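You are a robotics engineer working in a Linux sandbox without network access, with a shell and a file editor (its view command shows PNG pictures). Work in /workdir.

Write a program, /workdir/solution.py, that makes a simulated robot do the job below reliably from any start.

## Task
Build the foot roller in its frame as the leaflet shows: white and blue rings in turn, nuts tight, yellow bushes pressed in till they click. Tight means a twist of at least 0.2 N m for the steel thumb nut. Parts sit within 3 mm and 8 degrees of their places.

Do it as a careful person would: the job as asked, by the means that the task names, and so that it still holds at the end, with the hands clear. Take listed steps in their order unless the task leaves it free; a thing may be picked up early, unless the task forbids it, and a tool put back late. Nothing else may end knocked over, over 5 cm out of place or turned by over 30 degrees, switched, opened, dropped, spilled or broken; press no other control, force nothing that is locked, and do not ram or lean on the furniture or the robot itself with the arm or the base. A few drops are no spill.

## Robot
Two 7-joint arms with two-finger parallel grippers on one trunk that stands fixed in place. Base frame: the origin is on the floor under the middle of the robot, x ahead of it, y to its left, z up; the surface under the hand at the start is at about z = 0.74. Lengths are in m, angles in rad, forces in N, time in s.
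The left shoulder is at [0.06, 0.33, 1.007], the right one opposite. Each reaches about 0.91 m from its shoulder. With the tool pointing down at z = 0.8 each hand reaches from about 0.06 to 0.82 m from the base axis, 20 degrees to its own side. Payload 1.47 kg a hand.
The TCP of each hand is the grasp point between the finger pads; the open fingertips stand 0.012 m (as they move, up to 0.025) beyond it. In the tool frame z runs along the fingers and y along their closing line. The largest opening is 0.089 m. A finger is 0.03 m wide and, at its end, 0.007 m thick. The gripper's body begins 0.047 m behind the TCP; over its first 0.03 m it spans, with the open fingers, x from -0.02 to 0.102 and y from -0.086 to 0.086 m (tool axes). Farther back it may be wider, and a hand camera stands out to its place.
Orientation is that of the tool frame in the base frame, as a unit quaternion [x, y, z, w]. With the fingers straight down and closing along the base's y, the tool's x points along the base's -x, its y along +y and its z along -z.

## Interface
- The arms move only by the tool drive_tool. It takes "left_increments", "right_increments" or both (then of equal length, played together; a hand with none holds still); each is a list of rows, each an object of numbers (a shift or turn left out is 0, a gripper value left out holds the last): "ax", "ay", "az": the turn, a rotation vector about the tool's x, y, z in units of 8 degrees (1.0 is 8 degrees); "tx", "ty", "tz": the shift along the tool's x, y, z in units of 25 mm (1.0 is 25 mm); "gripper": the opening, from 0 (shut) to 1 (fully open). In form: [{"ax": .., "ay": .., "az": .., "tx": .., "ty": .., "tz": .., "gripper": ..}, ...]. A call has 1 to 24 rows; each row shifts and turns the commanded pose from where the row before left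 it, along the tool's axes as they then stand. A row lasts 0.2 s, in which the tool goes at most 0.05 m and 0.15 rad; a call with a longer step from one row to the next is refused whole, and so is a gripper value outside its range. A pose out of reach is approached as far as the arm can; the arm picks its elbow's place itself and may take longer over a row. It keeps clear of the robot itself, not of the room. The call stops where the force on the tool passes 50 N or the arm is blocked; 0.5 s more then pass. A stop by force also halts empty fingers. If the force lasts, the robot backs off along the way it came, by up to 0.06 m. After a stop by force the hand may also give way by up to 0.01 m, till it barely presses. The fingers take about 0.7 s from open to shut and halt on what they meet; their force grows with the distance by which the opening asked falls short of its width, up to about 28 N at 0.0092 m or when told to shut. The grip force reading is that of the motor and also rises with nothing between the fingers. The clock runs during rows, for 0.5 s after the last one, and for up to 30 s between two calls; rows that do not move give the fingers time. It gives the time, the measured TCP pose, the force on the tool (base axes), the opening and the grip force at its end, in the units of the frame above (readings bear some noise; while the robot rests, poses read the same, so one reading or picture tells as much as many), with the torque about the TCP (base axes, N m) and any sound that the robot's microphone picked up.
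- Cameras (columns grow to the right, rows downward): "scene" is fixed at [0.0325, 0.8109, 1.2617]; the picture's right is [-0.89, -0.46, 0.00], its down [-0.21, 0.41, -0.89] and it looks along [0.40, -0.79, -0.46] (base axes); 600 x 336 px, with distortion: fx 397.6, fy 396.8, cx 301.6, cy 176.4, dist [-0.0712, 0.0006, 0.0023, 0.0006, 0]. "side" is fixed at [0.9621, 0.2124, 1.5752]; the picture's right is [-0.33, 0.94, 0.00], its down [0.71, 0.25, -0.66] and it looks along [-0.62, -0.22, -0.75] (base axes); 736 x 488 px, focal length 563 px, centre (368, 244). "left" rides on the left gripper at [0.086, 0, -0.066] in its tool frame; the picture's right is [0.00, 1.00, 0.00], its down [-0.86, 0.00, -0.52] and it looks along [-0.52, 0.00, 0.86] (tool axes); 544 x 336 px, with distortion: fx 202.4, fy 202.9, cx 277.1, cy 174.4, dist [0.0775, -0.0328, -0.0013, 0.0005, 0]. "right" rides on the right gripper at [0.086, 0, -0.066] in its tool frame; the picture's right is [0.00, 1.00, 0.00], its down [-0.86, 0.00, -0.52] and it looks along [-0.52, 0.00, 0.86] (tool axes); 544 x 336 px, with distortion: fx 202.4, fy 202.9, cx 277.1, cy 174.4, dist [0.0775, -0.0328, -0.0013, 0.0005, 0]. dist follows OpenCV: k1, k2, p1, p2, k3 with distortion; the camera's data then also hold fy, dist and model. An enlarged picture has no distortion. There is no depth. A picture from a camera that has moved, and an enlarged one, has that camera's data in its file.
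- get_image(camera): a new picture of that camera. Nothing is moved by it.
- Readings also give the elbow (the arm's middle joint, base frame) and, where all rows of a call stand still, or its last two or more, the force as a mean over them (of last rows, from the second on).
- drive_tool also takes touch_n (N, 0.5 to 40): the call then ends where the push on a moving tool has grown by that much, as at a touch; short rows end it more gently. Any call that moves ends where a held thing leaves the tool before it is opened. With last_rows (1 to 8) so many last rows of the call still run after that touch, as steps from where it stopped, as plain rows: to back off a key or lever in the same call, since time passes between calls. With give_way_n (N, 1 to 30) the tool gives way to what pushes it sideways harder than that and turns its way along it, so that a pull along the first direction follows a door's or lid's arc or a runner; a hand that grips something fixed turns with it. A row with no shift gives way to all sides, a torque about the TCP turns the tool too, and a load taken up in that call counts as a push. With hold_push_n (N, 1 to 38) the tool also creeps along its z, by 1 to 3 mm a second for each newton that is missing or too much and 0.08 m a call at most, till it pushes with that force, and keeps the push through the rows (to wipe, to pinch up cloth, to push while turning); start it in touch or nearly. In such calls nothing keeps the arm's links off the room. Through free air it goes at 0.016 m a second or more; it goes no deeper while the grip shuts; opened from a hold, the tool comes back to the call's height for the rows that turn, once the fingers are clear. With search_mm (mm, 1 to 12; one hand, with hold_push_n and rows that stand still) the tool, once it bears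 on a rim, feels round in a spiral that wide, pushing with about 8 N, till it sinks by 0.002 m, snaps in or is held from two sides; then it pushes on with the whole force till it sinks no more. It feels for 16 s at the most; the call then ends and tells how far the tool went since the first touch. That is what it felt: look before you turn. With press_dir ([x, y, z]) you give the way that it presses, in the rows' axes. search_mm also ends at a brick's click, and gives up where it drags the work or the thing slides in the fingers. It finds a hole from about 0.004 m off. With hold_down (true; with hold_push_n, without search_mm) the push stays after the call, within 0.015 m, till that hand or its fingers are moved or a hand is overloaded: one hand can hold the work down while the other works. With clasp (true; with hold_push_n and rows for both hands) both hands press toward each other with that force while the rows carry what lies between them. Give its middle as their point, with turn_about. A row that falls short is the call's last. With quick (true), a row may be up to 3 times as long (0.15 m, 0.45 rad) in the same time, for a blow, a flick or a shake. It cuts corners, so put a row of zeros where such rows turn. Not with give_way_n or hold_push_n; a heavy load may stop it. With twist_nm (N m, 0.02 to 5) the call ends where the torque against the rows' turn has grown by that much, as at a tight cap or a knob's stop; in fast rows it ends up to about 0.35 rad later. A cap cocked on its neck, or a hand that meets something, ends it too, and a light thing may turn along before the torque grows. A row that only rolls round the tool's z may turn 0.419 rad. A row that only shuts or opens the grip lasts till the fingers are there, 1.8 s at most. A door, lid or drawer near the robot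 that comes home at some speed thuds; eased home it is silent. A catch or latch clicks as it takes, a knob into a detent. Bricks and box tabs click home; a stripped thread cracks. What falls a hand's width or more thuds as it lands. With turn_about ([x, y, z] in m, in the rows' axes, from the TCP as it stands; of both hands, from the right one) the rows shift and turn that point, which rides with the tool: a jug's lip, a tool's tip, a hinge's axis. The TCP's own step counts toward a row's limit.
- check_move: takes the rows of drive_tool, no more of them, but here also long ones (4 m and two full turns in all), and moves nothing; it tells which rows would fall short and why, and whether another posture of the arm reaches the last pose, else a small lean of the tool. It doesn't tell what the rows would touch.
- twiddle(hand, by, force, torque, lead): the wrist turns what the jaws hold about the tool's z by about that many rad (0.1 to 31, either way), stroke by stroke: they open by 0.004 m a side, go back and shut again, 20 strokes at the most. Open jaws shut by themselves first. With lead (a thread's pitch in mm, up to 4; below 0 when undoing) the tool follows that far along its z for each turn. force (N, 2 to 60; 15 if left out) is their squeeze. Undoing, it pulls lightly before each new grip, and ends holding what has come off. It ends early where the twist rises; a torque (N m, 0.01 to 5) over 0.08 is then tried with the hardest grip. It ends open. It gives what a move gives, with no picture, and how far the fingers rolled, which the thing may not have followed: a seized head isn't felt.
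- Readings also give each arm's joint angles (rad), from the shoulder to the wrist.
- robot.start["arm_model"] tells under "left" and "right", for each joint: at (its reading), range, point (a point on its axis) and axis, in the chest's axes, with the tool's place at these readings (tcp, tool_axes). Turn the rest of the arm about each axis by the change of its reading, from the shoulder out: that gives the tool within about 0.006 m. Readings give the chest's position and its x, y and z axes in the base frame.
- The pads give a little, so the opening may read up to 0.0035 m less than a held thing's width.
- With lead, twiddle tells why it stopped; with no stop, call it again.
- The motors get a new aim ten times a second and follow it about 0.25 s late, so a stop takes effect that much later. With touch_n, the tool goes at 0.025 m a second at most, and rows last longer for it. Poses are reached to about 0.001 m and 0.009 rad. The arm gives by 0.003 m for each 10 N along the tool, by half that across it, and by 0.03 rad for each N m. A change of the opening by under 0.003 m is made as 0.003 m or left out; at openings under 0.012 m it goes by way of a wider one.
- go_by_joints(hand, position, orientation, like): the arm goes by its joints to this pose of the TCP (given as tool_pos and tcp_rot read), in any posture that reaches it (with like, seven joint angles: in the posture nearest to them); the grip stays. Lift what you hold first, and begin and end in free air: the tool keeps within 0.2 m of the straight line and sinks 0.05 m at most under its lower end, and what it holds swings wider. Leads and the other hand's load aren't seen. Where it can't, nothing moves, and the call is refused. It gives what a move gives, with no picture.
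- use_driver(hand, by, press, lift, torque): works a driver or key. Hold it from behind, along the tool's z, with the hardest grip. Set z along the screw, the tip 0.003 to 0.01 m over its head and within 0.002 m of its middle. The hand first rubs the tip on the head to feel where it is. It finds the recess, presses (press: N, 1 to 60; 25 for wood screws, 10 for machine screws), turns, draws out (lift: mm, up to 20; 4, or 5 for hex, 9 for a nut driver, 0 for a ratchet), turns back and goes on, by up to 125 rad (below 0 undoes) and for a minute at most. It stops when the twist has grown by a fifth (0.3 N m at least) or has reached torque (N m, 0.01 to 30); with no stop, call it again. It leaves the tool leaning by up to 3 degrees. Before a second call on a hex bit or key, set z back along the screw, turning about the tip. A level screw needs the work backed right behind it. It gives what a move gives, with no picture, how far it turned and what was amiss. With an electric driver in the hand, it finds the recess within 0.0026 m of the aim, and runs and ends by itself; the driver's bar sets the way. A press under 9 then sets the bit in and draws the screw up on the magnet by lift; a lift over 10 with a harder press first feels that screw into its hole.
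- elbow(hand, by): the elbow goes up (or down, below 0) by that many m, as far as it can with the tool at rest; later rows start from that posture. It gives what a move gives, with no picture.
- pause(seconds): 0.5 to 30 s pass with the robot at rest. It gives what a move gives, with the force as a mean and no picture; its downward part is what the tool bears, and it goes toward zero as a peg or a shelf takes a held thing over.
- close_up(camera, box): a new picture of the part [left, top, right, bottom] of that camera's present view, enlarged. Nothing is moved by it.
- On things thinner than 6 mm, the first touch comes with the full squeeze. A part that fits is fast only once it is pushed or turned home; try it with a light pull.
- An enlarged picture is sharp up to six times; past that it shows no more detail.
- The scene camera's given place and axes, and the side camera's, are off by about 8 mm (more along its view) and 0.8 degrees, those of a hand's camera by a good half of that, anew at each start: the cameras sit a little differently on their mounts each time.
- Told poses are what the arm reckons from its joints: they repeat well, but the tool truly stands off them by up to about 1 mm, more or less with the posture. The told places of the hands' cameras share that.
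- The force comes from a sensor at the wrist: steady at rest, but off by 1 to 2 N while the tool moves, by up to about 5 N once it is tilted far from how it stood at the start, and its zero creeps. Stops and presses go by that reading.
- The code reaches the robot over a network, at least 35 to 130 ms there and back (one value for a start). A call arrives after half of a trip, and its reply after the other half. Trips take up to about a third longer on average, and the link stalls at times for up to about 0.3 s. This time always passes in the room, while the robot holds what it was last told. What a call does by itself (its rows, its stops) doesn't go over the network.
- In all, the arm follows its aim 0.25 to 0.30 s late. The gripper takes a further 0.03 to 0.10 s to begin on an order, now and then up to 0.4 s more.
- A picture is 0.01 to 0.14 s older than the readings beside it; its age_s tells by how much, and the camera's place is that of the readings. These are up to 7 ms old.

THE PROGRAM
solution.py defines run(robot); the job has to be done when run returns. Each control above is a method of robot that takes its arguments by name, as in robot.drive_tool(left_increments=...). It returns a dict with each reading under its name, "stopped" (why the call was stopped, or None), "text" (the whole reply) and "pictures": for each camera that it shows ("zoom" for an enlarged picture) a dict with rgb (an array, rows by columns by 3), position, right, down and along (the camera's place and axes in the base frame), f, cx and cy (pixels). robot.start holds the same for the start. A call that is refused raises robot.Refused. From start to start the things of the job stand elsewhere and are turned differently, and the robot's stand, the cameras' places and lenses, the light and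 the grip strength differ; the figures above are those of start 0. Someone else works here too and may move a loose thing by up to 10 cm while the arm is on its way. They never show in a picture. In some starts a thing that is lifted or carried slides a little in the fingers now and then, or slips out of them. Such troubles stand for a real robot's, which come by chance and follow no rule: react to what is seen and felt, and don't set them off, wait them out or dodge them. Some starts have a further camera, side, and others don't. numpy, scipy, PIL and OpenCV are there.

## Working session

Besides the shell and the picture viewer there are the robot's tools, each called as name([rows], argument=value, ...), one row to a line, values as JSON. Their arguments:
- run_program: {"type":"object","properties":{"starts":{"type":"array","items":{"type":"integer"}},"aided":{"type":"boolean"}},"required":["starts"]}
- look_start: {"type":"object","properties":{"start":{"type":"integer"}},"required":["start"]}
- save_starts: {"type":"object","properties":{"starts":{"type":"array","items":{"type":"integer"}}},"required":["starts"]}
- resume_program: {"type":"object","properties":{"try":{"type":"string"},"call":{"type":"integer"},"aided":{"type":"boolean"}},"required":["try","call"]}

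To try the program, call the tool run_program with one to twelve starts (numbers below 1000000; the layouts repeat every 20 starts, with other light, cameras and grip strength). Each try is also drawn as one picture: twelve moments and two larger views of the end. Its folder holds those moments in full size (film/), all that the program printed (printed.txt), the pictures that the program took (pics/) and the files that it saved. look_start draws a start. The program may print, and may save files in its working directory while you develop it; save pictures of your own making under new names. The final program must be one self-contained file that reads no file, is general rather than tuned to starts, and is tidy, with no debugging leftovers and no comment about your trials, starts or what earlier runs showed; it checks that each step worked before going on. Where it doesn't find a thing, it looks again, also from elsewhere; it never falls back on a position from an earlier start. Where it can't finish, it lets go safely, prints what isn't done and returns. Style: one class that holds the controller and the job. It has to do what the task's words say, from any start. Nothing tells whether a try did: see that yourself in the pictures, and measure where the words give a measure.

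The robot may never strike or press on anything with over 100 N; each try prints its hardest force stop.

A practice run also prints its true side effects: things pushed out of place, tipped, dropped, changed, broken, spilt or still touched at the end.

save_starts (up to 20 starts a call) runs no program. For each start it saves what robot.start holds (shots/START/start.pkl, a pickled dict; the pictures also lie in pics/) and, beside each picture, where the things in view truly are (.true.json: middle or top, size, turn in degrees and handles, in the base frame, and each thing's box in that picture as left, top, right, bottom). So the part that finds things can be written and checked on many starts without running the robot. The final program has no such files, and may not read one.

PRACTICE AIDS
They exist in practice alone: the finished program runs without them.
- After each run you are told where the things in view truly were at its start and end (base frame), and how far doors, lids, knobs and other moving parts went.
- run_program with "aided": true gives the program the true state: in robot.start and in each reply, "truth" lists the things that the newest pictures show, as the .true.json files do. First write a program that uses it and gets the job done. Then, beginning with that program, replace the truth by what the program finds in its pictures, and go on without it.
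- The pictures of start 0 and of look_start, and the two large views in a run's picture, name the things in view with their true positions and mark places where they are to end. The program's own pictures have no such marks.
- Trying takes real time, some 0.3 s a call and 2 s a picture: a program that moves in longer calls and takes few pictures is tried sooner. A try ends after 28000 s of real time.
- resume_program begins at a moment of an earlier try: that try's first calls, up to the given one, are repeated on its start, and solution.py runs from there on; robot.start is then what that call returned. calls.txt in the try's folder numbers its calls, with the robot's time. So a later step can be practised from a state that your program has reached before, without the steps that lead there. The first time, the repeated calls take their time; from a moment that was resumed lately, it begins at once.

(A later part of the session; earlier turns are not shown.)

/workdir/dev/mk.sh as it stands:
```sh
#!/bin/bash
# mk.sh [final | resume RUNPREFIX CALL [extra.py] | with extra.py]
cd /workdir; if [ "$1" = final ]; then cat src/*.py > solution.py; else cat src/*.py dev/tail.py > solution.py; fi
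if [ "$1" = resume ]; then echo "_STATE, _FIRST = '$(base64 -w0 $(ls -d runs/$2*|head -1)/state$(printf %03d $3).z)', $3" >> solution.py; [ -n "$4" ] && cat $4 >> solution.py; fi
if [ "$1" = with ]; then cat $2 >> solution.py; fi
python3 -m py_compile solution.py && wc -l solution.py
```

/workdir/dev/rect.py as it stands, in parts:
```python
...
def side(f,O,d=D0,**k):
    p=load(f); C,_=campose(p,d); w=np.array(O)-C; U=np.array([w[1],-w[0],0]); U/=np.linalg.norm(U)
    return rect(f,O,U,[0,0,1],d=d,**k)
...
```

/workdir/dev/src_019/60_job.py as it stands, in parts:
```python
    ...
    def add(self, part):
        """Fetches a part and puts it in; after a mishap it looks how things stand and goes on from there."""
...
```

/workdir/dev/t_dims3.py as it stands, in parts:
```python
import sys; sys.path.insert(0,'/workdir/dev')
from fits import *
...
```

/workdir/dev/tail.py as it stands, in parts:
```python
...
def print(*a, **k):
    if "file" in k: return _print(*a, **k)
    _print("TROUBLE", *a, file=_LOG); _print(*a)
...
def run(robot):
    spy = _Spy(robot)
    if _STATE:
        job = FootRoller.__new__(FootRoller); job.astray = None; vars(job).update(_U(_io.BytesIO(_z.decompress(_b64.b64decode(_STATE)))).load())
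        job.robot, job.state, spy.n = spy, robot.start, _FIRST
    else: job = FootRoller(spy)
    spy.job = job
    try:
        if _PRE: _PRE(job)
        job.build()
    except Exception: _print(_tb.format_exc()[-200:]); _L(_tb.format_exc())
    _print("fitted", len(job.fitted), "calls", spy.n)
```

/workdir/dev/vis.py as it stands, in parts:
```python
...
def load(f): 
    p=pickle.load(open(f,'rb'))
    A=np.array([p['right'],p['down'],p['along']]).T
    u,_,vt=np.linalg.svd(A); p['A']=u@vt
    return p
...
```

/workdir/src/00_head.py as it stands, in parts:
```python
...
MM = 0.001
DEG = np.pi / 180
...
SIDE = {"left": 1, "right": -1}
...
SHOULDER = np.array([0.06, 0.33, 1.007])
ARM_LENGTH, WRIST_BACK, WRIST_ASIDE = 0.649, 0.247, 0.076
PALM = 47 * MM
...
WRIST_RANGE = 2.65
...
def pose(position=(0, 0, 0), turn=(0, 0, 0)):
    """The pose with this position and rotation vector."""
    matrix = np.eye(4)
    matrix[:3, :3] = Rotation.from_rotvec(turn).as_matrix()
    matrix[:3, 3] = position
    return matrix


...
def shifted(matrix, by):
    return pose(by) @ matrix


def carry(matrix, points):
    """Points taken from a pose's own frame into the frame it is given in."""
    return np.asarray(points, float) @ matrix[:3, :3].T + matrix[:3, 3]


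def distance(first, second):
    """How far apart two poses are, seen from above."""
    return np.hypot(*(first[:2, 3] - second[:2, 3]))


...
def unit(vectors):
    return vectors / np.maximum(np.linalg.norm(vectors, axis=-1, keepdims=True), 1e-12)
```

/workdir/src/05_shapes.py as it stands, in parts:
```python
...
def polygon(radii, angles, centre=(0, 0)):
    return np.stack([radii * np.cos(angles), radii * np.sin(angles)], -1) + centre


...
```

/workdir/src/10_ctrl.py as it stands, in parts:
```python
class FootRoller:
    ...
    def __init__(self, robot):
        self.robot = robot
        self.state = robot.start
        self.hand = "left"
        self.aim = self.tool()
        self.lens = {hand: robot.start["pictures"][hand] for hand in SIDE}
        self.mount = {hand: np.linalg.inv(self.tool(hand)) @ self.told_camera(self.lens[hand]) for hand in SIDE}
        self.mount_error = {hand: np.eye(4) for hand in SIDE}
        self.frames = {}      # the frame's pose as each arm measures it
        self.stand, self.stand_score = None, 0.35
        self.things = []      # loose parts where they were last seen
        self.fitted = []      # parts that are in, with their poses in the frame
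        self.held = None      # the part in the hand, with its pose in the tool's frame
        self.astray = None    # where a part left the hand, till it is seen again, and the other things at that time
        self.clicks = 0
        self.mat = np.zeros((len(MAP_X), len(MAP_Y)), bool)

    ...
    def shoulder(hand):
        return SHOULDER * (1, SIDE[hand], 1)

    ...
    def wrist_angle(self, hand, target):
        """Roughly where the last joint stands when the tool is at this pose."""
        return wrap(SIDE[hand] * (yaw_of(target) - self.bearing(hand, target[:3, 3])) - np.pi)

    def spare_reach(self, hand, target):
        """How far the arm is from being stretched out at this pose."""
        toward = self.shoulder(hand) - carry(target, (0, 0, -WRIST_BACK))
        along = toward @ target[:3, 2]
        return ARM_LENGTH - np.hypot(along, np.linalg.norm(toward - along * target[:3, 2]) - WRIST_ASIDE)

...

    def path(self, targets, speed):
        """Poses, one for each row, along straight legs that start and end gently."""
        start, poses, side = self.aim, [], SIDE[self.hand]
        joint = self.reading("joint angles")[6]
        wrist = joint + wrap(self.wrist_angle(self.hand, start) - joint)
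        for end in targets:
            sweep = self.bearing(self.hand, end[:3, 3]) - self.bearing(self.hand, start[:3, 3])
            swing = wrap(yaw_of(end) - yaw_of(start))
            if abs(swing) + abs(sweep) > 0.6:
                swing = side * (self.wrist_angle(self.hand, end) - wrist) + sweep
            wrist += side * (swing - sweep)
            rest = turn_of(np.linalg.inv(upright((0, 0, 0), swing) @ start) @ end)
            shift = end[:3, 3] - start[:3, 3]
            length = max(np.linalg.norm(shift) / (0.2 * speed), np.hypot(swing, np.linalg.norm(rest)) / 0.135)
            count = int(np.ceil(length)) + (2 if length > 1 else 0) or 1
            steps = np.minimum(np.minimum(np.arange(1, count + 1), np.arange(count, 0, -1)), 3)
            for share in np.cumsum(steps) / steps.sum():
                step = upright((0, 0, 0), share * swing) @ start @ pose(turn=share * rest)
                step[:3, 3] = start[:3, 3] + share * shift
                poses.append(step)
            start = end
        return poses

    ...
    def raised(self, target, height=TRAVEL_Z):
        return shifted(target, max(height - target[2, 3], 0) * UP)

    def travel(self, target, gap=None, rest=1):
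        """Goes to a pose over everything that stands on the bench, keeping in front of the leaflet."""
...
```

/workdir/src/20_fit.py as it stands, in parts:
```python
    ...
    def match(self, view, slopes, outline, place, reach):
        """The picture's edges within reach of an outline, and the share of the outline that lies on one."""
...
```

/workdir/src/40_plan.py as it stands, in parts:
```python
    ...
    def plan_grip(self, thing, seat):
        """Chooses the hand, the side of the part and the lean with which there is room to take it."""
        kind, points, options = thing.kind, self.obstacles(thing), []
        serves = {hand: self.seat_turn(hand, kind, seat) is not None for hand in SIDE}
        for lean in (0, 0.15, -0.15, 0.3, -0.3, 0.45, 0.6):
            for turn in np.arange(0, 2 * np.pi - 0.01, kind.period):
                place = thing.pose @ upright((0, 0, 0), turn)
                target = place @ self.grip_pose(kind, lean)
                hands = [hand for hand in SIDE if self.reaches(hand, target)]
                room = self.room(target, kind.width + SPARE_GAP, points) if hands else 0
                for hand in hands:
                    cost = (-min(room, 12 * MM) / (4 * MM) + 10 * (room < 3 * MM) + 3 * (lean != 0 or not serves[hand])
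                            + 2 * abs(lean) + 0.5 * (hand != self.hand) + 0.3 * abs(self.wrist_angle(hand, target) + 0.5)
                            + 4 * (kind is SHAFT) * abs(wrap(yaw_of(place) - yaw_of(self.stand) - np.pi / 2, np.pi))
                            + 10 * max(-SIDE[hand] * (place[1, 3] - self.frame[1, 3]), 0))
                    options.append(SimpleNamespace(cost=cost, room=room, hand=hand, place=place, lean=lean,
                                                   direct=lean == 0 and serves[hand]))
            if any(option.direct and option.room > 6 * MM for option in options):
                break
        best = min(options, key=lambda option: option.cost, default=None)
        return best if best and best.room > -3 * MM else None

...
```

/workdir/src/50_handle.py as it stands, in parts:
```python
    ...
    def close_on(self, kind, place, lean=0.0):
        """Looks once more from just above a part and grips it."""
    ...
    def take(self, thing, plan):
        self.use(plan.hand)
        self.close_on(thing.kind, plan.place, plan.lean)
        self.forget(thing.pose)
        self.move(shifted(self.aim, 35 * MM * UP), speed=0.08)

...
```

```bash
cd /workdir; grep -n -A34 "ADD 16" runs/024_start49/log.txt | cut -c1-330; echo; grep -n -B16 -A22 "turns freely" runs/024_start20/log.txt | cut -c1-420
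```

```text
371:ADD 16 yellow bush -30 call 337
372-  #338 drive r t948 r14  p[357.2, -288.2, 939.7] F[0.6, 0.5, 0.1] M[-0.06, 0.06, -0.02] g88.4 q[0.0, -0.8, 0.1, 2.9, 0.1, 0.8, -0.1] 
373- things ye95(258,-302)
374- fit81 locate bush 0.98 d[0.4, 1.0, 0.4, 0.0, 0.0, 0.0] at[258.4, -301.0, 756.4]
375- plan right yaw-150 lean0 room30 direct True
376-  #341 drive r t954 r15  p[258.7, -300.8, 803.1] F[0.8, 0.3, 0.2] M[-0.03, 0.1, 0.0] g37.0 q[-0.0, -0.7, 0.3, 3.2, 0.3, 0.7, -0.5] 
377- fit82 close_on bush 0.99 d[0.2, 0.3, -0.0, 0.0, 0.0, 0.0] at[258.4, -301.3, 756.4]
378-  #343 drive r t955 r1  p[259.0, -301.5, 796.3] F[0.8, 0.5, 0.2] M[-0.05, 0.1, 0.0] g37.0 q[-0.1, -0.7, 0.4, 3.2, 0.4, 0.7, -0.6] right hand out of reach, approached as far as the arm can: row 1 (row 1: the arm would meet the robot's body; short by 0.009 m and 0.0 rad)
379-  #344 drive r t956 r1  p[258.6, -301.5, 796.4] F[0.6, 0.4, 0.3] M[-0.04, 0.07, 0.01] g37.0 q[-0.1, -0.7, 0.4, 3.2, 0.4, 0.7, -0.6] right hand out of reach, approached as far as the arm can: row 1 (row 1: the arm would meet the robot's body; short by 0.009 m and 0.0 rad)
380-TROUBLE Trying again: the right arm fell short of its aim.
381-  #345 drive r t958 r7  p[258.7, -301.2, 939.6] F[0.6, 0.5, 0.2] M[-0.06, 0.06, 0.0] g37.0 q[-0.2, -1.1, 0.3, 2.9, 0.2, 1.3, -0.6] 
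382-  #346 drive r t959 r1  p[258.7, -301.2, 939.7] F[0.6, 0.3, 0.0] M[-0.03, 0.07, 0.0] g88.8 q[-0.2, -1.1, 0.3, 2.9, 0.2, 1.3, -0.6] 
383- things ye200(258,-301)
384-  #348 drive r t962 r8  p[357.1, -286.6, 939.9] F[0.4, 0.4, 0.1] M[-0.05, 0.05, -0.02] g88.8 q[-0.3, -0.9, 0.4, 2.9, 0.5, 0.9, -0.4] 
385- things ye200(258,-301)
386- fit83 locate bush 0.98 d[0.0, 0.0, -0.0, 0.0, 0.0, 0.0] at[258.4, -301.0, 756.4]
387- plan right yaw-150 lean0 room30 direct True
388-  #351 drive r t966 r15  p[258.1, -301.6, 803.6] F[0.7, 0.5, 0.2] M[-0.06, 0.08, 0.0] g36.3 q[-0.1, -0.8, 0.4, 3.2, 0.4, 0.8, -0.6] 
389- fit84 close_on bush 0.99 d[0.1, 0.3, 0.3, 0.0, 0.0, 0.0] at[258.4, -301.3, 756.7]
390-  #353 drive r t968 r1  p[258.0, -301.2, 799.5] F[0.6, 0.3, 0.2] M[-0.02, 0.07, 0.01] g36.3 q[-0.1, -0.7, 0.4, 3.2, 0.4, 0.7, -0.6] right hand out of reach, approached as far as the arm can: row 1 (row 1: the arm would meet the robot's body; short by 0.012 m and 0.0 rad)
391-  #354 drive r t968 r1  p[258.0, -301.2, 799.6] F[0.6, 0.2, 0.2] M[-0.02, 0.07, 0.01] g36.3 q[-0.1, -0.7, 0.4, 3.2, 0.4, 0.7, -0.6] right hand out of reach, approached as far as the arm can: row 1 (row 1: the arm would meet the robot's body; short by 0.012 m and 0.0 rad)
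392-TROUBLE Trying again: the right arm fell short of its aim.
393-  #355 drive r t970 r7  p[257.6, -301.0, 939.6] F[0.8, 0.5, 0.1] M[-0.05, 0.09, 0.0] g36.3 q[-0.2, -1.1, 0.3, 2.9, 0.2, 1.3, -0.6] 
394-  #356 drive r t972 r1  p[257.6, -301.0, 939.7] F[0.6, 0.3, 0.1] M[-0.03, 0.06, 0.0] g88.8 q[-0.2, -1.1, 0.3, 2.9, 0.2, 1.3, -0.6] 
395- things ye200(258,-301)
396-  #358 drive r t975 r8  p[356.9, -286.6, 939.4] F[0.6, 0.7, 0.1] M[-0.09, 0.06, -0.02] g88.8 q[-0.3, -0.9, 0.4, 2.9, 0.5, 0.9, -0.4] 
397- things ye200(258,-301)
398- fit85 locate bush 0.98 d[0.1, -0.2, -0.0, 0.0, 0.0, 0.0] at[258.5, -301.2, 756.4]
399- plan right yaw-150 lean0 room30 direct True
400-  #361 drive r t980 r15  p[258.4, -300.8, 803.4] F[0.8, 0.5, 0.1] M[-0.06, 0.1, 0.01] g37.0 q[-0.1, -0.8, 0.4, 3.2, 0.4, 0.7, -0.6] 
401- fit86 close_on bush 0.99 d[0.3, 0.0, 0.1, 0.0, 0.0, 0.0] at[258.3, -301.3, 756.4]
402-  #363 drive r t981 r1  p[258.7, -300.9, 798.4] F[0.7, 0.6, 0.2] M[-0.07, 0.09, 0.01] g37.0 q[-0.1, -0.7, 0.4, 3.2, 0.4, 0.7, -0.6] right hand out of reach, approached as far as the arm can: row 1 (row 1: the arm would meet the robot's body; short by 0.011 m and 0.0 rad)
403-  #364 drive r t982 r1  p[258.7, -301.0, 798.5] F[0.7, 0.7, 0.1] M[-0.09, 0.09, 0.01] g37.0 q[-0.1, -0.7, 0.4, 3.2, 0.4, 0.7, -0.6] right hand out of reach, approached as far as the arm can: row 1 (row 1: the arm would meet the robot's body; short by 0.011 m and 0.0 rad)
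404-TROUBLE Trying again: the right arm fell short of its aim.
405-  #365 drive r t984 r7  p[258.8, -301.2, 940.1] F[0.5, 0.4, 0.1] M[-0.04, 0.06, 0.0] g37.0 q[-0.2, -1.1, 0.3, 2.9, 0.3, 1.3, -0.6] 

329-  #298 drive r t560 r3  p[525.9, -265.3, 803.2] F[-0.3, 0.2, -0.3] M[-0.03, -0.06, 0.02] g38.9 q[-0.6, 0.4, 0.8, 2.2, -0.4, 0.7, -1.9] 
330- fit72 close_on nut 0.96 d[0.4, -0.6, -0.6, 0.0, 0.0, -0.2] at[525.6, -266.2, 755.9]
331-  #300 drive r t561 r1  p[525.9, -265.7, 787.6] F[-0.2, 0.1, 0.1] M[-0.02, -0.05, 0.01] g38.9 q[-0.6, 0.4, 0.7, 2.2, -0.4, 0.7, -1.9] 
332-  #301 drive r t563 r7 {'touch_n': 6} p[525.8, -266.3, 770.7] F[-0.4, 0.0, 0.0] M[0.0, -0.08, 0.01] g38.9 q[-0.6, 0.4, 0.7, 2.2, -0.5, 0.6, -1.8] 
333-  #302 drive r t564 r1  p[525.7, -266.3, 770.7] F[-0.3, 0.1, 0.2] M[-0.01, -0.07, 0.01] g27.7 q[-0.6, 0.4, 0.7, 2.2, -0.5, 0.6, -1.8] 
334-  #303 drive r t566 r6  p[525.8, -266.6, 805.6] F[-0.2, 0.2, -0.8] M[-0.03, -0.03, 0.0] g27.7 q[-0.6, 0.3, 0.8, 2.2, -0.4, 0.7, -1.9] 
335-  #304 drive r t569 r9  p[501.6, 12.3, 805.5] F[0.0, 0.3, -0.3] M[-0.04, -0.03, 0.0] g27.7 q[0.1, 0.6, 0.6, 1.8, -0.4, 0.8, -0.6] 
336-  #305 drive r t572 r14  p[405.5, 28.3, 929.1] F[-0.4, 0.0, -0.7] M[0.0, -0.08, 0.01] g27.7 q[0.1, 0.2, 0.8, 2.0, -0.1, 1.0, -0.7] 
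337- fit73 check_held nut 0.98 d[-0.1, -0.6, -0.6, -0.3, -0.0, 0.0] at[404.8, 28.4, 914.8]
338-  #307 drive r t573 r3  p[405.5, 28.3, 929.9] F[-0.3, -0.1, -0.5] M[0.01, -0.05, 0.0] g27.7 q[0.1, 0.2, 0.8, 2.0, -0.1, 1.0, -0.7] 
339-  #308 drive r t575 r9 {'touch_n': 10} p[406.1, 29.0, 922.9] F[-0.5, -0.4, 0.2] M[0.05, -0.07, 0.0] g27.7 q[0.1, 0.2, 0.7, 2.0, -0.1, 1.0, -0.7] stopped in row 6 (right hand): the force on the tool changed by as much as was asked; the commanded pose now lies on the row's line, as far along as the tool got
340-  #309 drive r t593 r2 {'hold_push_n': 10, 'search_mm': 4} p[408.8, 27.6, 910.2] F[-2.9, -1.7, 5.3] M[-0.09, 0.05, -0.03] g27.7 q[0.1, 0.2, 0.7, 2.0, -0.2, 1.0, -0.7] the right tool went since the first touch: [0.0033, 0.0001, -0.0014]
341-  #310 twidd r t655 r0 {'hand': 'right', 'by': 31, 'force': 15, 'torque': 0.35, 'lead': 1.0} p[403.9, 27.4, 906.6] F[-0.6, 0.0, -0.2] M[-0.01, -0.12, 0.0] g40.7 q[0.6, 0.2, 0.2, 2.0, -0.1, 0.9, 2.8] fingers rolled: 19.199 | strokes: 7
342-  #311 twidd r t715 r0 {'hand': 'right', 'by': 31, 'force': 15, 'torque': 0.35, 'lead': 1.0} p[403.8, 26.9, 903.4] F[0.0, -0.1, 0.1] M[0.01, -0.03, -0.01] g40.7 q[0.6, 0.2, 0.2, 2.0, -0.0, 0.9, 2.6] fingers rolled: 15.533 | strokes: 6
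343-  #312 drive r t716 r1  p[403.8, 26.9, 903.4] F[-0.3, 0.1, -0.3] M[-0.02, -0.06, -0.01] g38.2 q[0.6, 0.2, 0.2, 2.0, -0.0, 0.9, 2.6] 
344-  #313 drive r t718 r6  p[403.2, 27.2, 963.5] F[0.0, -0.3, 0.0] M[0.04, -0.02, -0.01] g38.2 q[0.6, 0.1, 0.2, 1.9, -0.0, 1.1, 2.6] 
345:TROUBLE Trying again: the thumb nut did not come tight: it turns freely.
346-  #314 drive r t719 r2  p[403.3, 27.2, 963.3] F[-0.3, 0.0, 0.1] M[-0.01, -0.06, -0.01] g38.2 q[0.6, 0.1, 0.2, 1.9, -0.0, 1.1, 2.6] 
347-  #315 drive r t720 r1  p[403.2, 27.2, 963.3] F[-0.3, 0.0, 0.2] M[-0.01, -0.06, -0.01] g88.9 q[0.6, 0.1, 0.2, 1.9, -0.0, 1.1, 2.6] 
348- things th80(694,384) th98(318,-486) ye97(384,-240) ye89(414,154)
349- fit74 on_spindle nut 0.97 d[0.4, -0.5, 0.1, 0.0, 0.1, 3.6] at[403.9, 27.6, 891.9]
350-  #318 drive r t726 r24  p[403.3, 27.1, 942.0] F[-0.4, 0.3, 0.2] M[-0.04, -0.08, -0.01] g38.9 q[0.5, 0.1, 0.4, 2.0, -0.0, 1.0, -0.4] 
351-  #319 drive r t728 r7  p[404.0, 27.7, 938.7] F[-0.7, 0.3, 0.0] M[-0.05, -0.11, 0.0] g38.9 q[0.4, 0.1, 0.4, 2.0, -0.0, 1.0, -0.8] 
352- fit75 close_on nut 0.94 d[0.6, -0.3, -0.2, 0.0, 0.0, -0.0] at[403.6, 27.0, 891.7]
353-  #321 drive r t729 r1  p[403.3, 26.8, 923.1] F[-0.3, 0.0, 0.3] M[0.0, -0.05, 0.01] g38.9 q[0.4, 0.1, 0.4, 2.0, -0.1, 1.0, -0.8] 
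354-  #322 drive r t731 r7 {'touch_n': 6} p[403.3, 26.7, 905.3] F[-0.6, -0.3, 0.2] M[0.04, -0.1, 0.0] g38.9 q[0.4, 0.2, 0.4, 2.0, -0.1, 0.9, -0.8] 
355-  #323 drive r t732 r1  p[403.5, 26.9, 906.4] F[0.8, 0.3, 0.6] M[0.07, -0.03, -0.01] g27.7 q[0.4, 0.2, 0.4, 2.0, -0.1, 0.9, -0.8] 
356-  #324 drive r t734 r1 {'touch_n': 10} p[404.2, 27.2, 906.3] F[-0.5, -0.1, 0.9] M[0.0, -0.11, 0.0] g27.7 q[0.4, 0.2, 0.4, 2.0, -0.1, 0.9, -0.7] stopped in row 1 (right hand): the force on the tool changed by as much as was asked; the commanded pose now lies on the row's line, as far along as the tool got
357-  #325 twidd r t761 r0 {'hand': 'right', 'by': 31, 'force': 15, 'torque': 0.35, 'lead': 1.0} p[404.7, 27.2, 905.9] F[0.1, 0.1, 0.1] M[-0.01, 0.01, 0.0] g41.0 q[0.5, 0.2, 0.3, 2.0, -0.1, 1.0, -0.0] fingers rolled: 3.526 | strokes: 4 | stopped: the twist at the wrist rose to the torque asked for
358-  #326 drive r t763 r1  p[404.7, 27.2, 905.9] F[-0.3, 0.1, 0.0] M[-0.01, -0.06, 0.0] g38.5 q[0.5, 0.2, 0.3, 2.0, -0.1, 1.0, -0.0] 
359-  #327 drive r t764 r6  p[404.4, 26.5, 965.7] F[-0.6, -0.2, -0.2] M[0.03, -0.11, 0.0] g38.5 q[0.5, 0.1, 0.3, 1.9, -0.0, 1.1, -0.0] 
360- fit76 on_spindle nut 0.93 d[0.7, -0.4, -0.8, 0.1, 0.0, -6.1] at[403.9, 27.2, 891.0]
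361-ADD 14 thumb nut -76 call 328
362-  #329 drive r t769 r17  p[319.1, -485.8, 940.4] F[-0.5, 0.6, -0.3] M[-0.09, -0.09, -0.02] g88.9 q[-0.4, -0.8, -0.2, 2.9, -0.2, 0.8, 0.2] 
363- things th80(694,384) ye89(414,154) ye93(386,-240) th98(318,-484)
364- fit77 locate nut 0.97 d[0.8, -0.7, 1.3, 0.0, 0.0, 1.8] at[318.8, -484.7, 756.3]
365- plan right yaw-178 lean0 room30 direct True
366-  #332 drive r t773 r15  p[318.9, -483.9, 803.4] F[-0.4, -0.1, 0.1] M[0.02, -0.08, -0.01] g38.5 q[-0.1, -0.3, -0.5, 2.8, -0.2, 0.6, -0.4] 
367- fit78 close_on nut 0.95 d[1.0, -0.1, -1.1, 0.0, 0.0, -0.0] at[317.8, -484.7, 755.2]
```

```bash
cd /workdir; grep -h "out of reach" runs/01[7-9]*/log.txt runs/02*/log.txt | sed -E 's/F\[.*g[0-9.]+ q/ q/; s/(left|right) hand out of reach, approached as far as the arm can//' | cut -c1-230 | awk 'NR%1==0' | head -70; grep -c "out of reach" runs/01[7-9]*/log.txt runs/02*/log.txt | grep -v ":0"; python3 - <<'E'
import pickle
s=pickle.load(open('/workdir/shots/0/start.pkl','rb'))
m=s['arm_model']['right']
print(m if not isinstance(m,dict) else {k:v for k,v in m.items()})
E
```

```text
  #154 drive r t284 r1  p[289.1, -355.6, 806.1]  q[-2.1, 1.8, 1.8, 2.9, -1.4, 1.8, 0.1] : row 1 (row 1: the arm would meet the robot's body; short by 0.016 m and 0.0 rad)
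  #155 drive r t285 r1  p[289.1, -355.6, 806.1]  q[-2.1, 1.8, 1.8, 2.9, -1.4, 1.8, 0.1] : row 1 (row 1: the arm would meet the robot's body; short by 0.016 m and 0.0 rad)
  #167 drive r t303 r1  p[289.7, -355.6, 804.3]  q[-2.1, 1.8, 1.8, 2.9, -1.4, 1.8, 0.1] : row 1 (row 1: the arm would meet the robot's body; short by 0.015 m and 0.0 rad)
  #168 drive r t304 r1  p[289.7, -355.7, 804.4]  q[-2.1, 1.8, 1.8, 2.9, -1.4, 1.8, 0.1] : row 1 (row 1: the arm would meet the robot's body; short by 0.015 m and 0.0 rad)
  #180 drive r t322 r1  p[289.2, -356.0, 803.8]  q[-2.1, 1.7, 1.8, 2.9, -1.4, 1.7, 0.1] : row 1 (row 1: the arm would meet the robot's body; short by 0.014 m and 0.0 rad)
  #181 drive r t323 r1  p[289.3, -356.0, 803.9]  q[-2.1, 1.7, 1.8, 2.9, -1.4, 1.7, 0.1] : row 1 (row 1: the arm would meet the robot's body; short by 0.014 m and 0.0 rad)
  #193 drive r t341 r1  p[289.9, -356.3, 805.5]  q[-2.1, 1.8, 1.8, 2.9, -1.4, 1.8, 0.1] : row 1 (row 1: the arm would meet the robot's body; short by 0.016 m and 0.0 rad)
  #194 drive r t341 r1  p[289.9, -356.3, 805.5]  q[-2.1, 1.8, 1.8, 2.9, -1.4, 1.8, 0.1] : row 1 (row 1: the arm would meet the robot's body; short by 0.016 m and 0.0 rad)
  #206 drive r t359 r1  p[290.3, -356.1, 804.5]  q[-2.1, 1.7, 1.8, 2.9, -1.4, 1.8, 0.1] : row 1 (row 1: the arm would meet the robot's body; short by 0.015 m and 0.0 rad)
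  #207 drive r t360 r1  p[290.3, -356.1, 804.6]  q[-2.1, 1.7, 1.8, 2.9, -1.4, 1.8, 0.1] : row 1 (row 1: the arm would meet the robot's body; short by 0.015 m and 0.0 rad)
  #521 drive r t1215 r9  p[452.4, -127.4, 863.2]  q[0.3, 1.1, 0.2, 0.9, 3.1, -1.7, -2.9] : row 4 (row 4: joint 5, 6 at its end (1 is at the shoulder); short by 0.009 m and 0.0 rad)
  #522 drive r t1216 r6  p[452.8, -127.5, 866.9]  q[0.3, 1.1, 0.2, 0.9, 3.0, -1.7, -2.9] : row 1 (row 1: joint 5, 6 at its end (1 is at the shoulder); short by 0.009 m and 0.0 rad)
  #523 drive r t1216 r5  p[452.4, -127.8, 869.0]  q[0.3, 1.0, 0.2, 0.9, 3.1, -1.7, -2.9] : row 1 (row 1: joint 5, 6 at its end (1 is at the shoulder); short by 0.01 m and 0.0 rad)
  #524 drive r t1217 r5  p[451.6, -128.1, 873.2]  q[0.3, 1.0, 0.2, 1.0, 3.1, -1.7, -2.9] : row 1 (row 1: joint 5, 6 at its end (1 is at the shoulder); short by 0.008 m and 0.0 rad)
  #525 drive r t1218 r14  p[450.6, -128.4, 876.5]  q[0.3, 1.0, 0.2, 1.0, 3.0, -1.7, -2.9] : row 1 (row 1: joint 5, 6 at its end (1 is at the shoulder); short by 0.008 m and 0.0 rad)
  #529 drive r t1224 r15  p[576.0, -47.0, 939.9]  q[0.3, 1.2, 1.3, 0.6, 2.0, -1.6, -3.1] : row 4 (row 4: joint 7 at its end (1 is at the shoulder); short by 0.011 m and 0.105 rad)
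  #530 drive r t1224 r8  p[577.1, -46.8, 928.6]  q[0.2, 1.3, 1.6, 0.6, 1.7, -1.6, -3.1] : row 2 (row 2: joint 6, 7 at its end (1 is at the shoulder); short by 0.024 m and 0.07 rad)
  #531 drive r t1228 r17  p[385.3, -407.7, 1008.8]  q[-1.4, 1.1, 2.0, 2.0, 2.2, -1.7, -3.1] : row 13 (row 13: joint 6, 7 at its end (1 is at the shoulder); short by 0.011 m and 0.017 rad)
  #532 drive r t1228 r6  p[384.0, -409.6, 1008.6]  q[-1.4, 1.1, 2.0, 2.0, 2.2, -1.7, -3.1] : row 1 (row 1: joint 6, 7 at its end (1 is at the shoulder); short by 0.008 m and 0.0 rad)
  #949 drive r t2342 r12 {'touch_n': 3} p[338.3, -165.9, 773.0]  q[-0.0, -0.0, 0.3, 3.0, 2.6, 0.9, -3.1] : row 10 (row 10: joint 7 at its end (1 is at the shoulder); short by 0.004 m and 0.0 rad)
  #266 drive r t624 r11  p[563.7, -107.4, 1015.9]  q[0.4, 0.9, -0.1, 0.5, -2.9, -1.6, 2.5] : row 9 (row 9: joint 6 at its end (1 is at the shoulder); short by 0.003 m and 0.035 rad)
  #275 drive r t593 r9  p[533.6, -46.2, 1014.7]  q[0.4, 1.0, 0.7, 0.5, 2.5, -1.7, -2.9] : row 8 (row 8: joint 6 at its end (1 is at the shoulder); short by 0.011 m and 0.087 rad)
  #343 drive r t955 r1  p[259.0, -301.5, 796.3]  q[-0.1, -0.7, 0.4, 3.2, 0.4, 0.7, -0.6] : row 1 (row 1: the arm would meet the robot's body; short by 0.009 m and 0.0 rad)
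  #344 drive r t956 r1  p[258.6, -301.5, 796.4]  q[-0.1, -0.7, 0.4, 3.2, 0.4, 0.7, -0.6] : row 1 (row 1: the arm would meet the robot's body; short by 0.009 m and 0.0 rad)
  #353 drive r t968 r1  p[258.0, -301.2, 799.5]  q[-0.1, -0.7, 0.4, 3.2, 0.4, 0.7, -0.6] : row 1 (row 1: the arm would meet the robot's body; short by 0.012 m and 0.0 rad)
  #354 drive r t968 r1  p[258.0, -301.2, 799.6]  q[-0.1, -0.7, 0.4, 3.2, 0.4, 0.7, -0.6] : row 1 (row 1: the arm would meet the robot's body; short by 0.012 m and 0.0 rad)
  #363 drive r t981 r1  p[258.7, -300.9, 798.4]  q[-0.1, -0.7, 0.4, 3.2, 0.4, 0.7, -0.6] : row 1 (row 1: the arm would meet the robot's body; short by 0.011 m and 0.0 rad)
  #364 drive r t982 r1  p[258.7, -301.0, 798.5]  q[-0.1, -0.7, 0.4, 3.2, 0.4, 0.7, -0.6] : row 1 (row 1: the arm would meet the robot's body; short by 0.011 m and 0.0 rad)
  #373 drive r t994 r1  p[258.3, -301.4, 800.1]  q[-0.1, -0.7, 0.4, 3.2, 0.4, 0.7, -0.6] : row 1 (row 1: the arm would meet the robot's body; short by 0.013 m and 0.0 rad)
  #374 drive r t995 r1  p[258.4, -301.4, 800.2]  q[-0.1, -0.8, 0.4, 3.2, 0.4, 0.7, -0.6] : row 1 (row 1: the arm would meet the robot's body; short by 0.013 m and 0.0 rad)
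  #383 drive r t1007 r1  p[258.5, -300.9, 800.2]  q[-0.1, -0.7, 0.4, 3.2, 0.4, 0.7, -0.6] : row 1 (row 1: the arm would meet the robot's body; short by 0.013 m and 0.0 rad)
  #384 drive r t1008 r1  p[258.4, -301.0, 800.2]  q[-0.1, -0.7, 0.4, 3.2, 0.4, 0.7, -0.6] : row 1 (row 1: the arm would meet the robot's body; short by 0.013 m and 0.0 rad)
  #393 drive r t1019 r1  p[258.3, -301.2, 803.4]  q[-0.1, -0.8, 0.4, 3.2, 0.4, 0.8, -0.6] : row 1 (row 1: the arm would meet the robot's body; short by 0.016 m and 0.0 rad)
  #394 drive r t1020 r1  p[258.3, -301.2, 803.4]  q[-0.1, -0.8, 0.4, 3.2, 0.4, 0.8, -0.6] : row 1 (row 1: the arm would meet the robot's body; short by 0.016 m and 0.0 rad)
  #403 drive r t1033 r1  p[258.4, -300.7, 797.1]  q[-0.1, -0.7, 0.4, 3.2, 0.4, 0.7, -0.6] : row 1 (row 1: the arm would meet the robot's body; short by 0.01 m and 0.0 rad)
  #404 drive r t1034 r1  p[258.4, -300.7, 797.2]  q[-0.1, -0.7, 0.4, 3.2, 0.4, 0.7, -0.6] : row 1 (row 1: the arm would meet the robot's body; short by 0.01 m and 0.0 rad)
  #413 drive r t1046 r1  p[258.5, -301.2, 797.6]  q[-0.1, -0.7, 0.4, 3.2, 0.4, 0.7, -0.6] : row 1 (row 1: the arm would meet the robot's body; short by 0.01 m and 0.0 rad)
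  #414 drive r t1047 r1  p[258.4, -301.3, 797.5]  q[-0.1, -0.7, 0.4, 3.2, 0.4, 0.7, -0.6] : row 1 (row 1: the arm would meet the robot's body; short by 0.01 m and 0.0 rad)
runs/017_start9/log.txt:10
runs/021_start10/log.txt:9
runs/021_start3/log.txt:1
runs/022_start15/log.txt:1
runs/022_start18/log.txt:1
runs/024_start49/log.txt:16
{'at': [1.32872, -0.67527, -0.7676, 2.17939, -0.45152, 1.49278, -2.42199], 'range': [[-3.05433, 3.05433], [-2.02458, 2.05949], [-3.05433, 3.05433], [-0.05236, 3.15905], [-3.05433, 3.05433], [-1.65806, 3.10669], [-3.05433, 3.05433]], 'point': [[0.06, -0.33, 0.0], [0.06, -0.33, 0.0], [0.0161, -0.5078, 0.2287], [0.0586, -0.4879, 0.2523], [0.3415, -0.2844, 0.2954], [0.3415, -0.2844, 0.2954], [0.3987, -0.2343, 0.1985]], 'axis': [[0.0, 0.0, 1.0], [-0.9708, 0.2397, 0.0], [-0.1498, -0.6068, 0.7806], [-0.5687, 0.6987, 0.4341], [0.7493, 0.6577, -0.0772], [-0.6598, 0.7515, -0.0011], [0.0013, -0.0003, -1.0]], 'slides': [False, False, False, False, False, False, False], 'tcp': [0.3989, -0.2344, 0.0487], 'tool_axes': [[-1.0, -0.0009, -0.0013], [-0.0009, 1.0, -0.0003], [0.0013, -0.0003, -1.0]]}
```

```bash
cd /workdir; python3 - <<'E'
import glob,re,numpy as np
rows=[]
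for f in glob.glob('runs/0[12]*/log.txt'):
    for l in open(f,errors='ignore'):
        m=re.match(r'  #\d+ drive (.) .*?p(\[.*?\]) .* q(\[.*?\])(.*)',l)
        if m:
            p=np.array(eval(m[2])); q=eval(m[3]); s=1 if m[1]=='l' else -1
            if p[2]<810: rows.append((round(np.hypot(p[0]-60,p[1]-s*330)),f.split('/')[1],m[1],p.tolist(),q,'FAIL' if 'out of reach' in m[4] else ''))
rows.sort(); seen=set()
for r in rows:
    k=(r[1],r[0]//8,r[2],r[5])
    if k in seen or r[3][2]>785 and not r[5]: continue
    seen.add(k); print(r)
    if len(seen)>28: break
E
python3 - <<'E'
import glob,json,numpy as np
near=[]
for f in sorted(glob.glob('/workdir/shots/*/pics/*scene.true.json')+glob.glob('/workdir/shots/*/pics/*side.true.json')):
    d=json.load(open(f)); d=d if isinstance(d,list) else d.get('things',d)
    for t in d:
        c=t.get('centre') or t.get('middle')
        if c: near.append((round(np.hypot(c[0]-.06,abs(c[1])-.33),3),f.split('/')[3],t['name'],tuple(c)))
for n in sorted(set(near))[:14]: print(n)
E
```

```text
(198, '024_start20', 'r', [242.8, -404.8, 769.7], [0.0, -0.6, -0.7, 3.2, -0.8, 0.6, -0.1], '')
(199, '017_start0', 'r', [244.0, -405.2, 770.2], [0.0, -0.6, -0.7, 3.2, -0.7, 0.6, -0.1], '')
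(200, '019_start29', 'r', [258.3, -300.8, 773.7], [0.5, -0.6, -0.6, 3.2, -0.6, 0.6, 0.0], '')
(200, '024_start49', 'r', [258.0, -301.2, 799.5], [-0.1, -0.7, 0.4, 3.2, 0.4, 0.7, -0.6], 'FAIL')
(215, '023_start22', 'r', [271.2, -288.4, 772.9], [0.2, -0.5, 0.0, 3.1, 0.0, 0.5, -0.6], '')
(217, '013_start2', 'r', [272.9, -287.1, 772.4], [0.2, -0.4, 0.0, 3.1, 0.0, 0.4, -0.6], '')
(217, '019_start2', 'r', [272.9, -287.4, 772.9], [0.2, -0.4, -0.1, 3.1, -0.1, 0.4, -0.5], '')
(231, '017_start9', 'r', [289.1, -355.6, 806.1], [-2.1, 1.8, 1.8, 2.9, -1.4, 1.8, 0.1], 'FAIL')
(232, '017_start9', 'r', [290.3, -356.1, 804.5], [-2.1, 1.7, 1.8, 2.9, -1.4, 1.8, 0.1], 'FAIL')
(232, '019_start29', 'r', [289.9, -357.5, 769.2], [-0.1, -0.3, -0.1, 3.1, -0.1, 0.4, -0.8], '')
(233, '024_start49', 'r', [291.0, -357.6, 769.3], [-0.1, -0.3, -0.1, 3.1, -0.1, 0.4, -0.8], '')
(241, '023_start22', 'r', [299.5, -355.8, 769.2], [-0.6, -0.3, 0.6, 3.0, 0.5, 0.4, -0.8], '')
(242, '013_start2', 'r', [300.3, -355.2, 769.2], [-0.3, -0.3, 0.2, 3.0, 0.2, 0.4, -0.6], '')
(242, '019_start2', 'r', [300.2, -355.1, 769.1], [-0.3, -0.3, 0.2, 3.1, 0.2, 0.4, -0.7], '')
(244, '023_start31', 'r', [295.2, -263.7, 769.7], [0.2, -0.3, 0.1, 3.0, 0.1, 0.4, -0.5], '')
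(245, '017_start11', 'r', [295.7, -263.2, 769.9], [0.2, -0.3, 0.1, 3.0, 0.1, 0.4, -0.5], '')
(249, '013_start2', 'l', [307.4, 298.3, 780.4], [-1.8, 1.7, 1.7, 2.9, -1.5, 1.7, -0.9], '')
(250, '017_start0', 'r', [308.1, -363.7, 769.7], [0.1, -0.3, -0.3, 3.0, -0.2, 0.4, -0.9], '')
(250, '019_start2', 'l', [308.1, 298.3, 781.8], [0.8, -0.4, -0.8, 3.0, -0.6, 0.6, -1.4], '')
(250, '023_start22', 'l', [307.7, 298.4, 781.3], [0.5, -0.4, -0.5, 3.0, -0.4, 0.5, -1.6], '')
(250, '024_start20', 'r', [308.0, -363.7, 770.4], [0.2, -0.3, -0.4, 3.0, -0.3, 0.4, -0.8], '')
(258, '017_start11', 'l', [312.9, 277.7, 766.6], [-1.7, 1.6, 1.6, 2.9, -1.6, 1.6, -0.7], '')
(259, '023_start31', 'l', [314.1, 278.2, 765.6], [0.5, -0.2, -0.4, 3.0, -0.2, 0.4, -1.5], '')
(262, '020_start0', 'r', [295.7, -215.0, 768.8], [0.3, -0.2, 0.2, 3.0, 0.1, 0.4, -1.0], '')
(263, '010_start0', 'r', [296.1, -214.6, 769.1], [0.2, -0.2, 0.3, 3.0, 0.2, 0.4, -1.0], '')
(263, '013_start5', 'r', [295.4, -211.9, 769.4], [-1.8, 0.4, 2.1, 2.9, -0.7, 0.5, 0.3], '')
(263, '017_start0', 'r', [296.1, -214.9, 769.2], [0.4, -0.2, 0.1, 3.0, 0.0, 0.4, -0.9], '')
(263, '019_start12', 'r', [303.7, -428.6, 772.6], [-0.1, -0.3, -0.4, 3.0, -0.2, 0.4, -0.2], '')
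(263, '024_start20', 'r', [295.6, -214.1, 770.2], [0.4, -0.2, 0.0, 3.0, 0.0, 0.4, -0.9], '')
(np.float64(0.198), '0', 'ribbed ring', (0.243, -0.406, 0.749))
(np.float64(0.2), '9', 'flanged bush', (0.258, -0.301, 0.748))
(np.float64(0.216), '2', 'flanged bush', (0.272, -0.288, 0.748))
(np.float64(0.232), '9', 'ribbed ring', (0.29, -0.357, 0.749))
(np.float64(0.241), '2', 'ribbed ring', (0.3, -0.356, 0.749))
(np.float64(0.244), '11', 'ribbed ring', (0.295, -0.263, 0.749))
(np.float64(0.249), '0', 'ribbed ring', (0.307, -0.364, 0.749))
(np.float64(0.25), '2', 'side plate', (0.308, 0.298, 0.745))
(np.float64(0.259), '11', 'side plate', (0.314, 0.28, 0.745))
(np.float64(0.262), '0', 'ribbed ring', (0.296, -0.216, 0.749))
(np.float64(0.262), '12', 'flanged bush', (0.303, -0.429, 0.748))
(np.float64(0.264), '5', 'ribbed ring', (0.296, -0.212, 0.749))
(np.float64(0.269), '7', 'ribbed ring', (0.325, -0.286, 0.749))
(np.float64(0.276), '11', 'flanged bush', (0.313, -0.44, 0.748))
```

```bash
cd /workdir; python3 - <<'E'
import glob,re
for f in sorted(glob.glob('runs/019*/log.txt')+glob.glob('runs/02[34]*/log.txt')):
    cur=''; out=[]
    for l in open(f,errors='ignore'):
        if l.startswith('ADD'): cur=' '.join(l.split()[1:4])
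        if 'search_mm' in l: out.append(cur+':'+l.split('touch:')[-1].strip()[-30:])
    if out: print(f.split('/')[1],out)
E
grep -h "twidd" runs/02[34]*/log.txt | sed -E 's/.*(fingers rolled.*)/\1/' | sed -E 's/[0-9]+\.[0-9]+/N/; s/strokes: [0-9]+//' | sort | uniq -c | sort -rn | cut -c1-200
```

```text
019_start12 ['16 yellow bush:d pose is now the measured one']
019_start2 ['14 thumb nut:d pose is now the measured one', '15 yellow bush:[-0.0059, -0.0012, -0.0032]']
019_start24 ['0 shaft 30:d pose is now the measured one', '0 shaft 30:d pose is now the measured one', '0 shaft 30:d pose is now the measured one', '0 shaft 30:d pose is now the measured one']
024_start20 ['13 thumb nut:[0.0033, 0.0001, -0.0014]']
024_start68 ['14 thumb nut:d pose is now the measured one']
     81 fingers rolled: N | 
     38 fingers rolled: N |  | stopped: the twist at the wrist rose to the torque asked for
      1 fingers rolled: N |  | stopped: it turns too hard, or the strokes slip, at about 0.34 N m
      1 fingers rolled: N |  | stopped: it turns too hard, or the strokes slip, at about 0.33 N m
      1 fingers rolled: N |  | stopped: it turns too hard, or the strokes slip, at about 0.32 N m
      1 fingers rolled: N |  | stopped: it turns too hard, or the strokes slip, at about 0.31 N m
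```

```bash
cd /workdir; python3 - <<'E'
import sys; sys.path.insert(0,'/workdir/dev'); from ed import *
sub('00_head.py',"ARM_LENGTH, WRIST_BACK, WRIST_ASIDE = 0.649, 0.247, 0.076","ARM_LENGTH, FOLDED_LENGTH, WRIST_BACK, WRIST_ASIDE = 0.649, 0.15, 0.247, 0.076")
cut('10_ctrl.py',"    def spare_reach(self","    def path(self",'''    def stretch(self, hand, target):
        """How far the wrist is from the shoulder at this pose."""
        toward = self.shoulder(hand) - carry(target, (0, 0, -WRIST_BACK))
        along = toward @ target[:3, 2]
        return np.hypot(along, np.linalg.norm(toward - along * target[:3, 2]) - WRIST_ASIDE)

    def reaches(self, hand, target):
        """Whether a hand can take this pose, and the same one at the height of travel."""
        bearing, slant = self.bearing(hand, target[:3, 3]), np.hypot(*target[:2, 2])
        return (all(FOLDED_LENGTH < self.stretch(hand, place) < ARM_LENGTH - 10 * MM for place in (target, self.raised(target)))
                and abs(self.wrist_angle(hand, target)) < WRIST_RANGE and SIDE[hand] * bearing > -72 * DEG
                and (slant < 0.6 or target[:2, 2] @ polygon(1, bearing) > 0.8 * slant))

    def drawn_in(self, target):
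        """The pose, moved toward the shoulder as far as the reach asks."""
        inward = -unit((target[:3, 3] - self.shoulder(self.hand)) * (1, 1, 0))
        return next(place for place in (shifted(target, inward * by) for by in np.arange(0, 1, 0.005))
                    if self.stretch(self.hand, place) < ARM_LENGTH - 12 * MM)

''')
sub('10_ctrl.py',"        self.clicks = 0\n","        self.failed = []      # grips that were tried in vain\n        self.clicks = 0\n")
sub('40_plan.py',"        for lean in (0, 0.15, -0.15, 0.3, -0.3, 0.45, 0.6):\n","""        failed = [(plan.hand, plan.lean) for plan in self.failed if distance(plan.place, thing.pose) < 5 * MM]
        for lean in (0, 0.15, -0.15, 0.3, -0.3, 0.45, 0.6):
""")
sub('40_plan.py',"hands = [hand for hand in SIDE if self.reaches(hand, target)]","hands = [hand for hand in SIDE if self.reaches(hand, target) and failed.count((hand, lean)) < 2]")
sub('50_handle.py',"""        self.close_on(thing.kind, plan.place, plan.lean)
""","""        self.failed.append(plan)
        self.close_on(thing.kind, plan.place, plan.lean)
        self.failed.clear()
""")
E
grep -n spare_reach src/*.py dev/*.py; dev/mk.sh; ls runs/024_start49/state3*
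```

```text
1455 solution.py
runs/024_start49/state315.z
runs/024_start49/state337.z
runs/024_start49/state344.z
runs/024_start49/state354.z
runs/024_start49/state364.z
runs/024_start49/state374.z
runs/024_start49/state384.z
runs/024_start49/state394.z
```

```bash
cd /workdir; sed -i 's/job.astray = None; vars/job.astray = None; job.failed = []; vars/' dev/tail.py; dev/mk.sh resume 024_start49 337
```

```text
1456 solution.py
```

resume_program(try="024_start49", call=337)

```text
start 49: the program ran to its end; ended at 1010 s after 37 calls; force stops 0; side effects: none; picture: runs/025_start49/film.png
truly, at the start (base frame, m): hexagon shaft middle [0.325, -0.065, 0.815], turned -90.0 degrees; knobbed ring middle [0.56, 0.316, 0.749], turned -43.0 degrees; ribbed ring middle [0.509, -0.306, 0.749], turned 74.0 degrees; knobbed ring middle [0.556, -0.166, 0.749], turned 156.0 degrees; ribbed ring middle [0.62, -0.416, 0.749], turned 20.0 degrees; knobbed ring middle [0.312, 0.103, 0.749], turned -101.0 degrees; hexagon shaft middle [0.325, -0.135, 0.815], turned -90.0 degrees; ribbed ring middle [0.389, -0.369, 0.749], turned 146.0 degrees; knobbed ring middle [0.647, 0.165, 0.749], turned 29.0 degrees; ribbed ring middle [0.506, -0.515, 0.749], turned 52.0 degrees; knobbed ring middle [0.435, 0.072, 0.749], turned 68.0 degrees; ribbed ring middle [0.29, -0.357, 0.749], turned -140.0 degrees; side plate middle [0.35, 0.244, 0.745], turned 115.0 degrees; flanged bush middle [0.348, -0.241, 0.748], turned 57.0 degrees; steel thumb nut middle [0.436, -0.476, 0.747], turned 81.0 degrees; flanged bush middle [0.258, -0.301, 0.748], turned 98.0 degrees
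truly, at the end (base frame, m): hexagon shaft middle [0.456, -0.069, 0.823], turned -90.0 degrees; knobbed ring middle [0.456, -0.07, 0.853], turned -60.0 degrees; ribbed ring middle [0.456, -0.13, 0.781], turned 120.0 degrees; knobbed ring middle [0.455, -0.07, 0.781], turned 178.0 degrees; ribbed ring middle [0.456, -0.07, 0.835], turned 60.0 degrees; knobbed ring middle [0.455, -0.07, 0.817], turned -120.0 degrees; hexagon shaft middle [0.456, -0.13, 0.823], turned -90.0 degrees; ribbed ring middle [0.456, -0.07, 0.799], turned 178.0 degrees; knobbed ring middle [0.455, -0.13, 0.835], turned 0.0 degrees; ribbed ring middle [0.456, -0.13, 0.853], turned 120.0 degrees; knobbed ring middle [0.456, -0.13, 0.799], turned 64.0 degrees; ribbed ring middle [0.455, -0.13, 0.817], turned -120.0 degrees; side plate middle [0.456, -0.099, 0.869], turned 90.0 degrees; flanged bush middle [0.456, -0.069, 0.877], turned 85.0 degrees; steel thumb nut middle [0.455, -0.176, 0.882], turned 147.0 degrees; flanged bush middle [0.456, -0.129, 0.877], turned 143.0 degrees
fitted 17 calls 374
```

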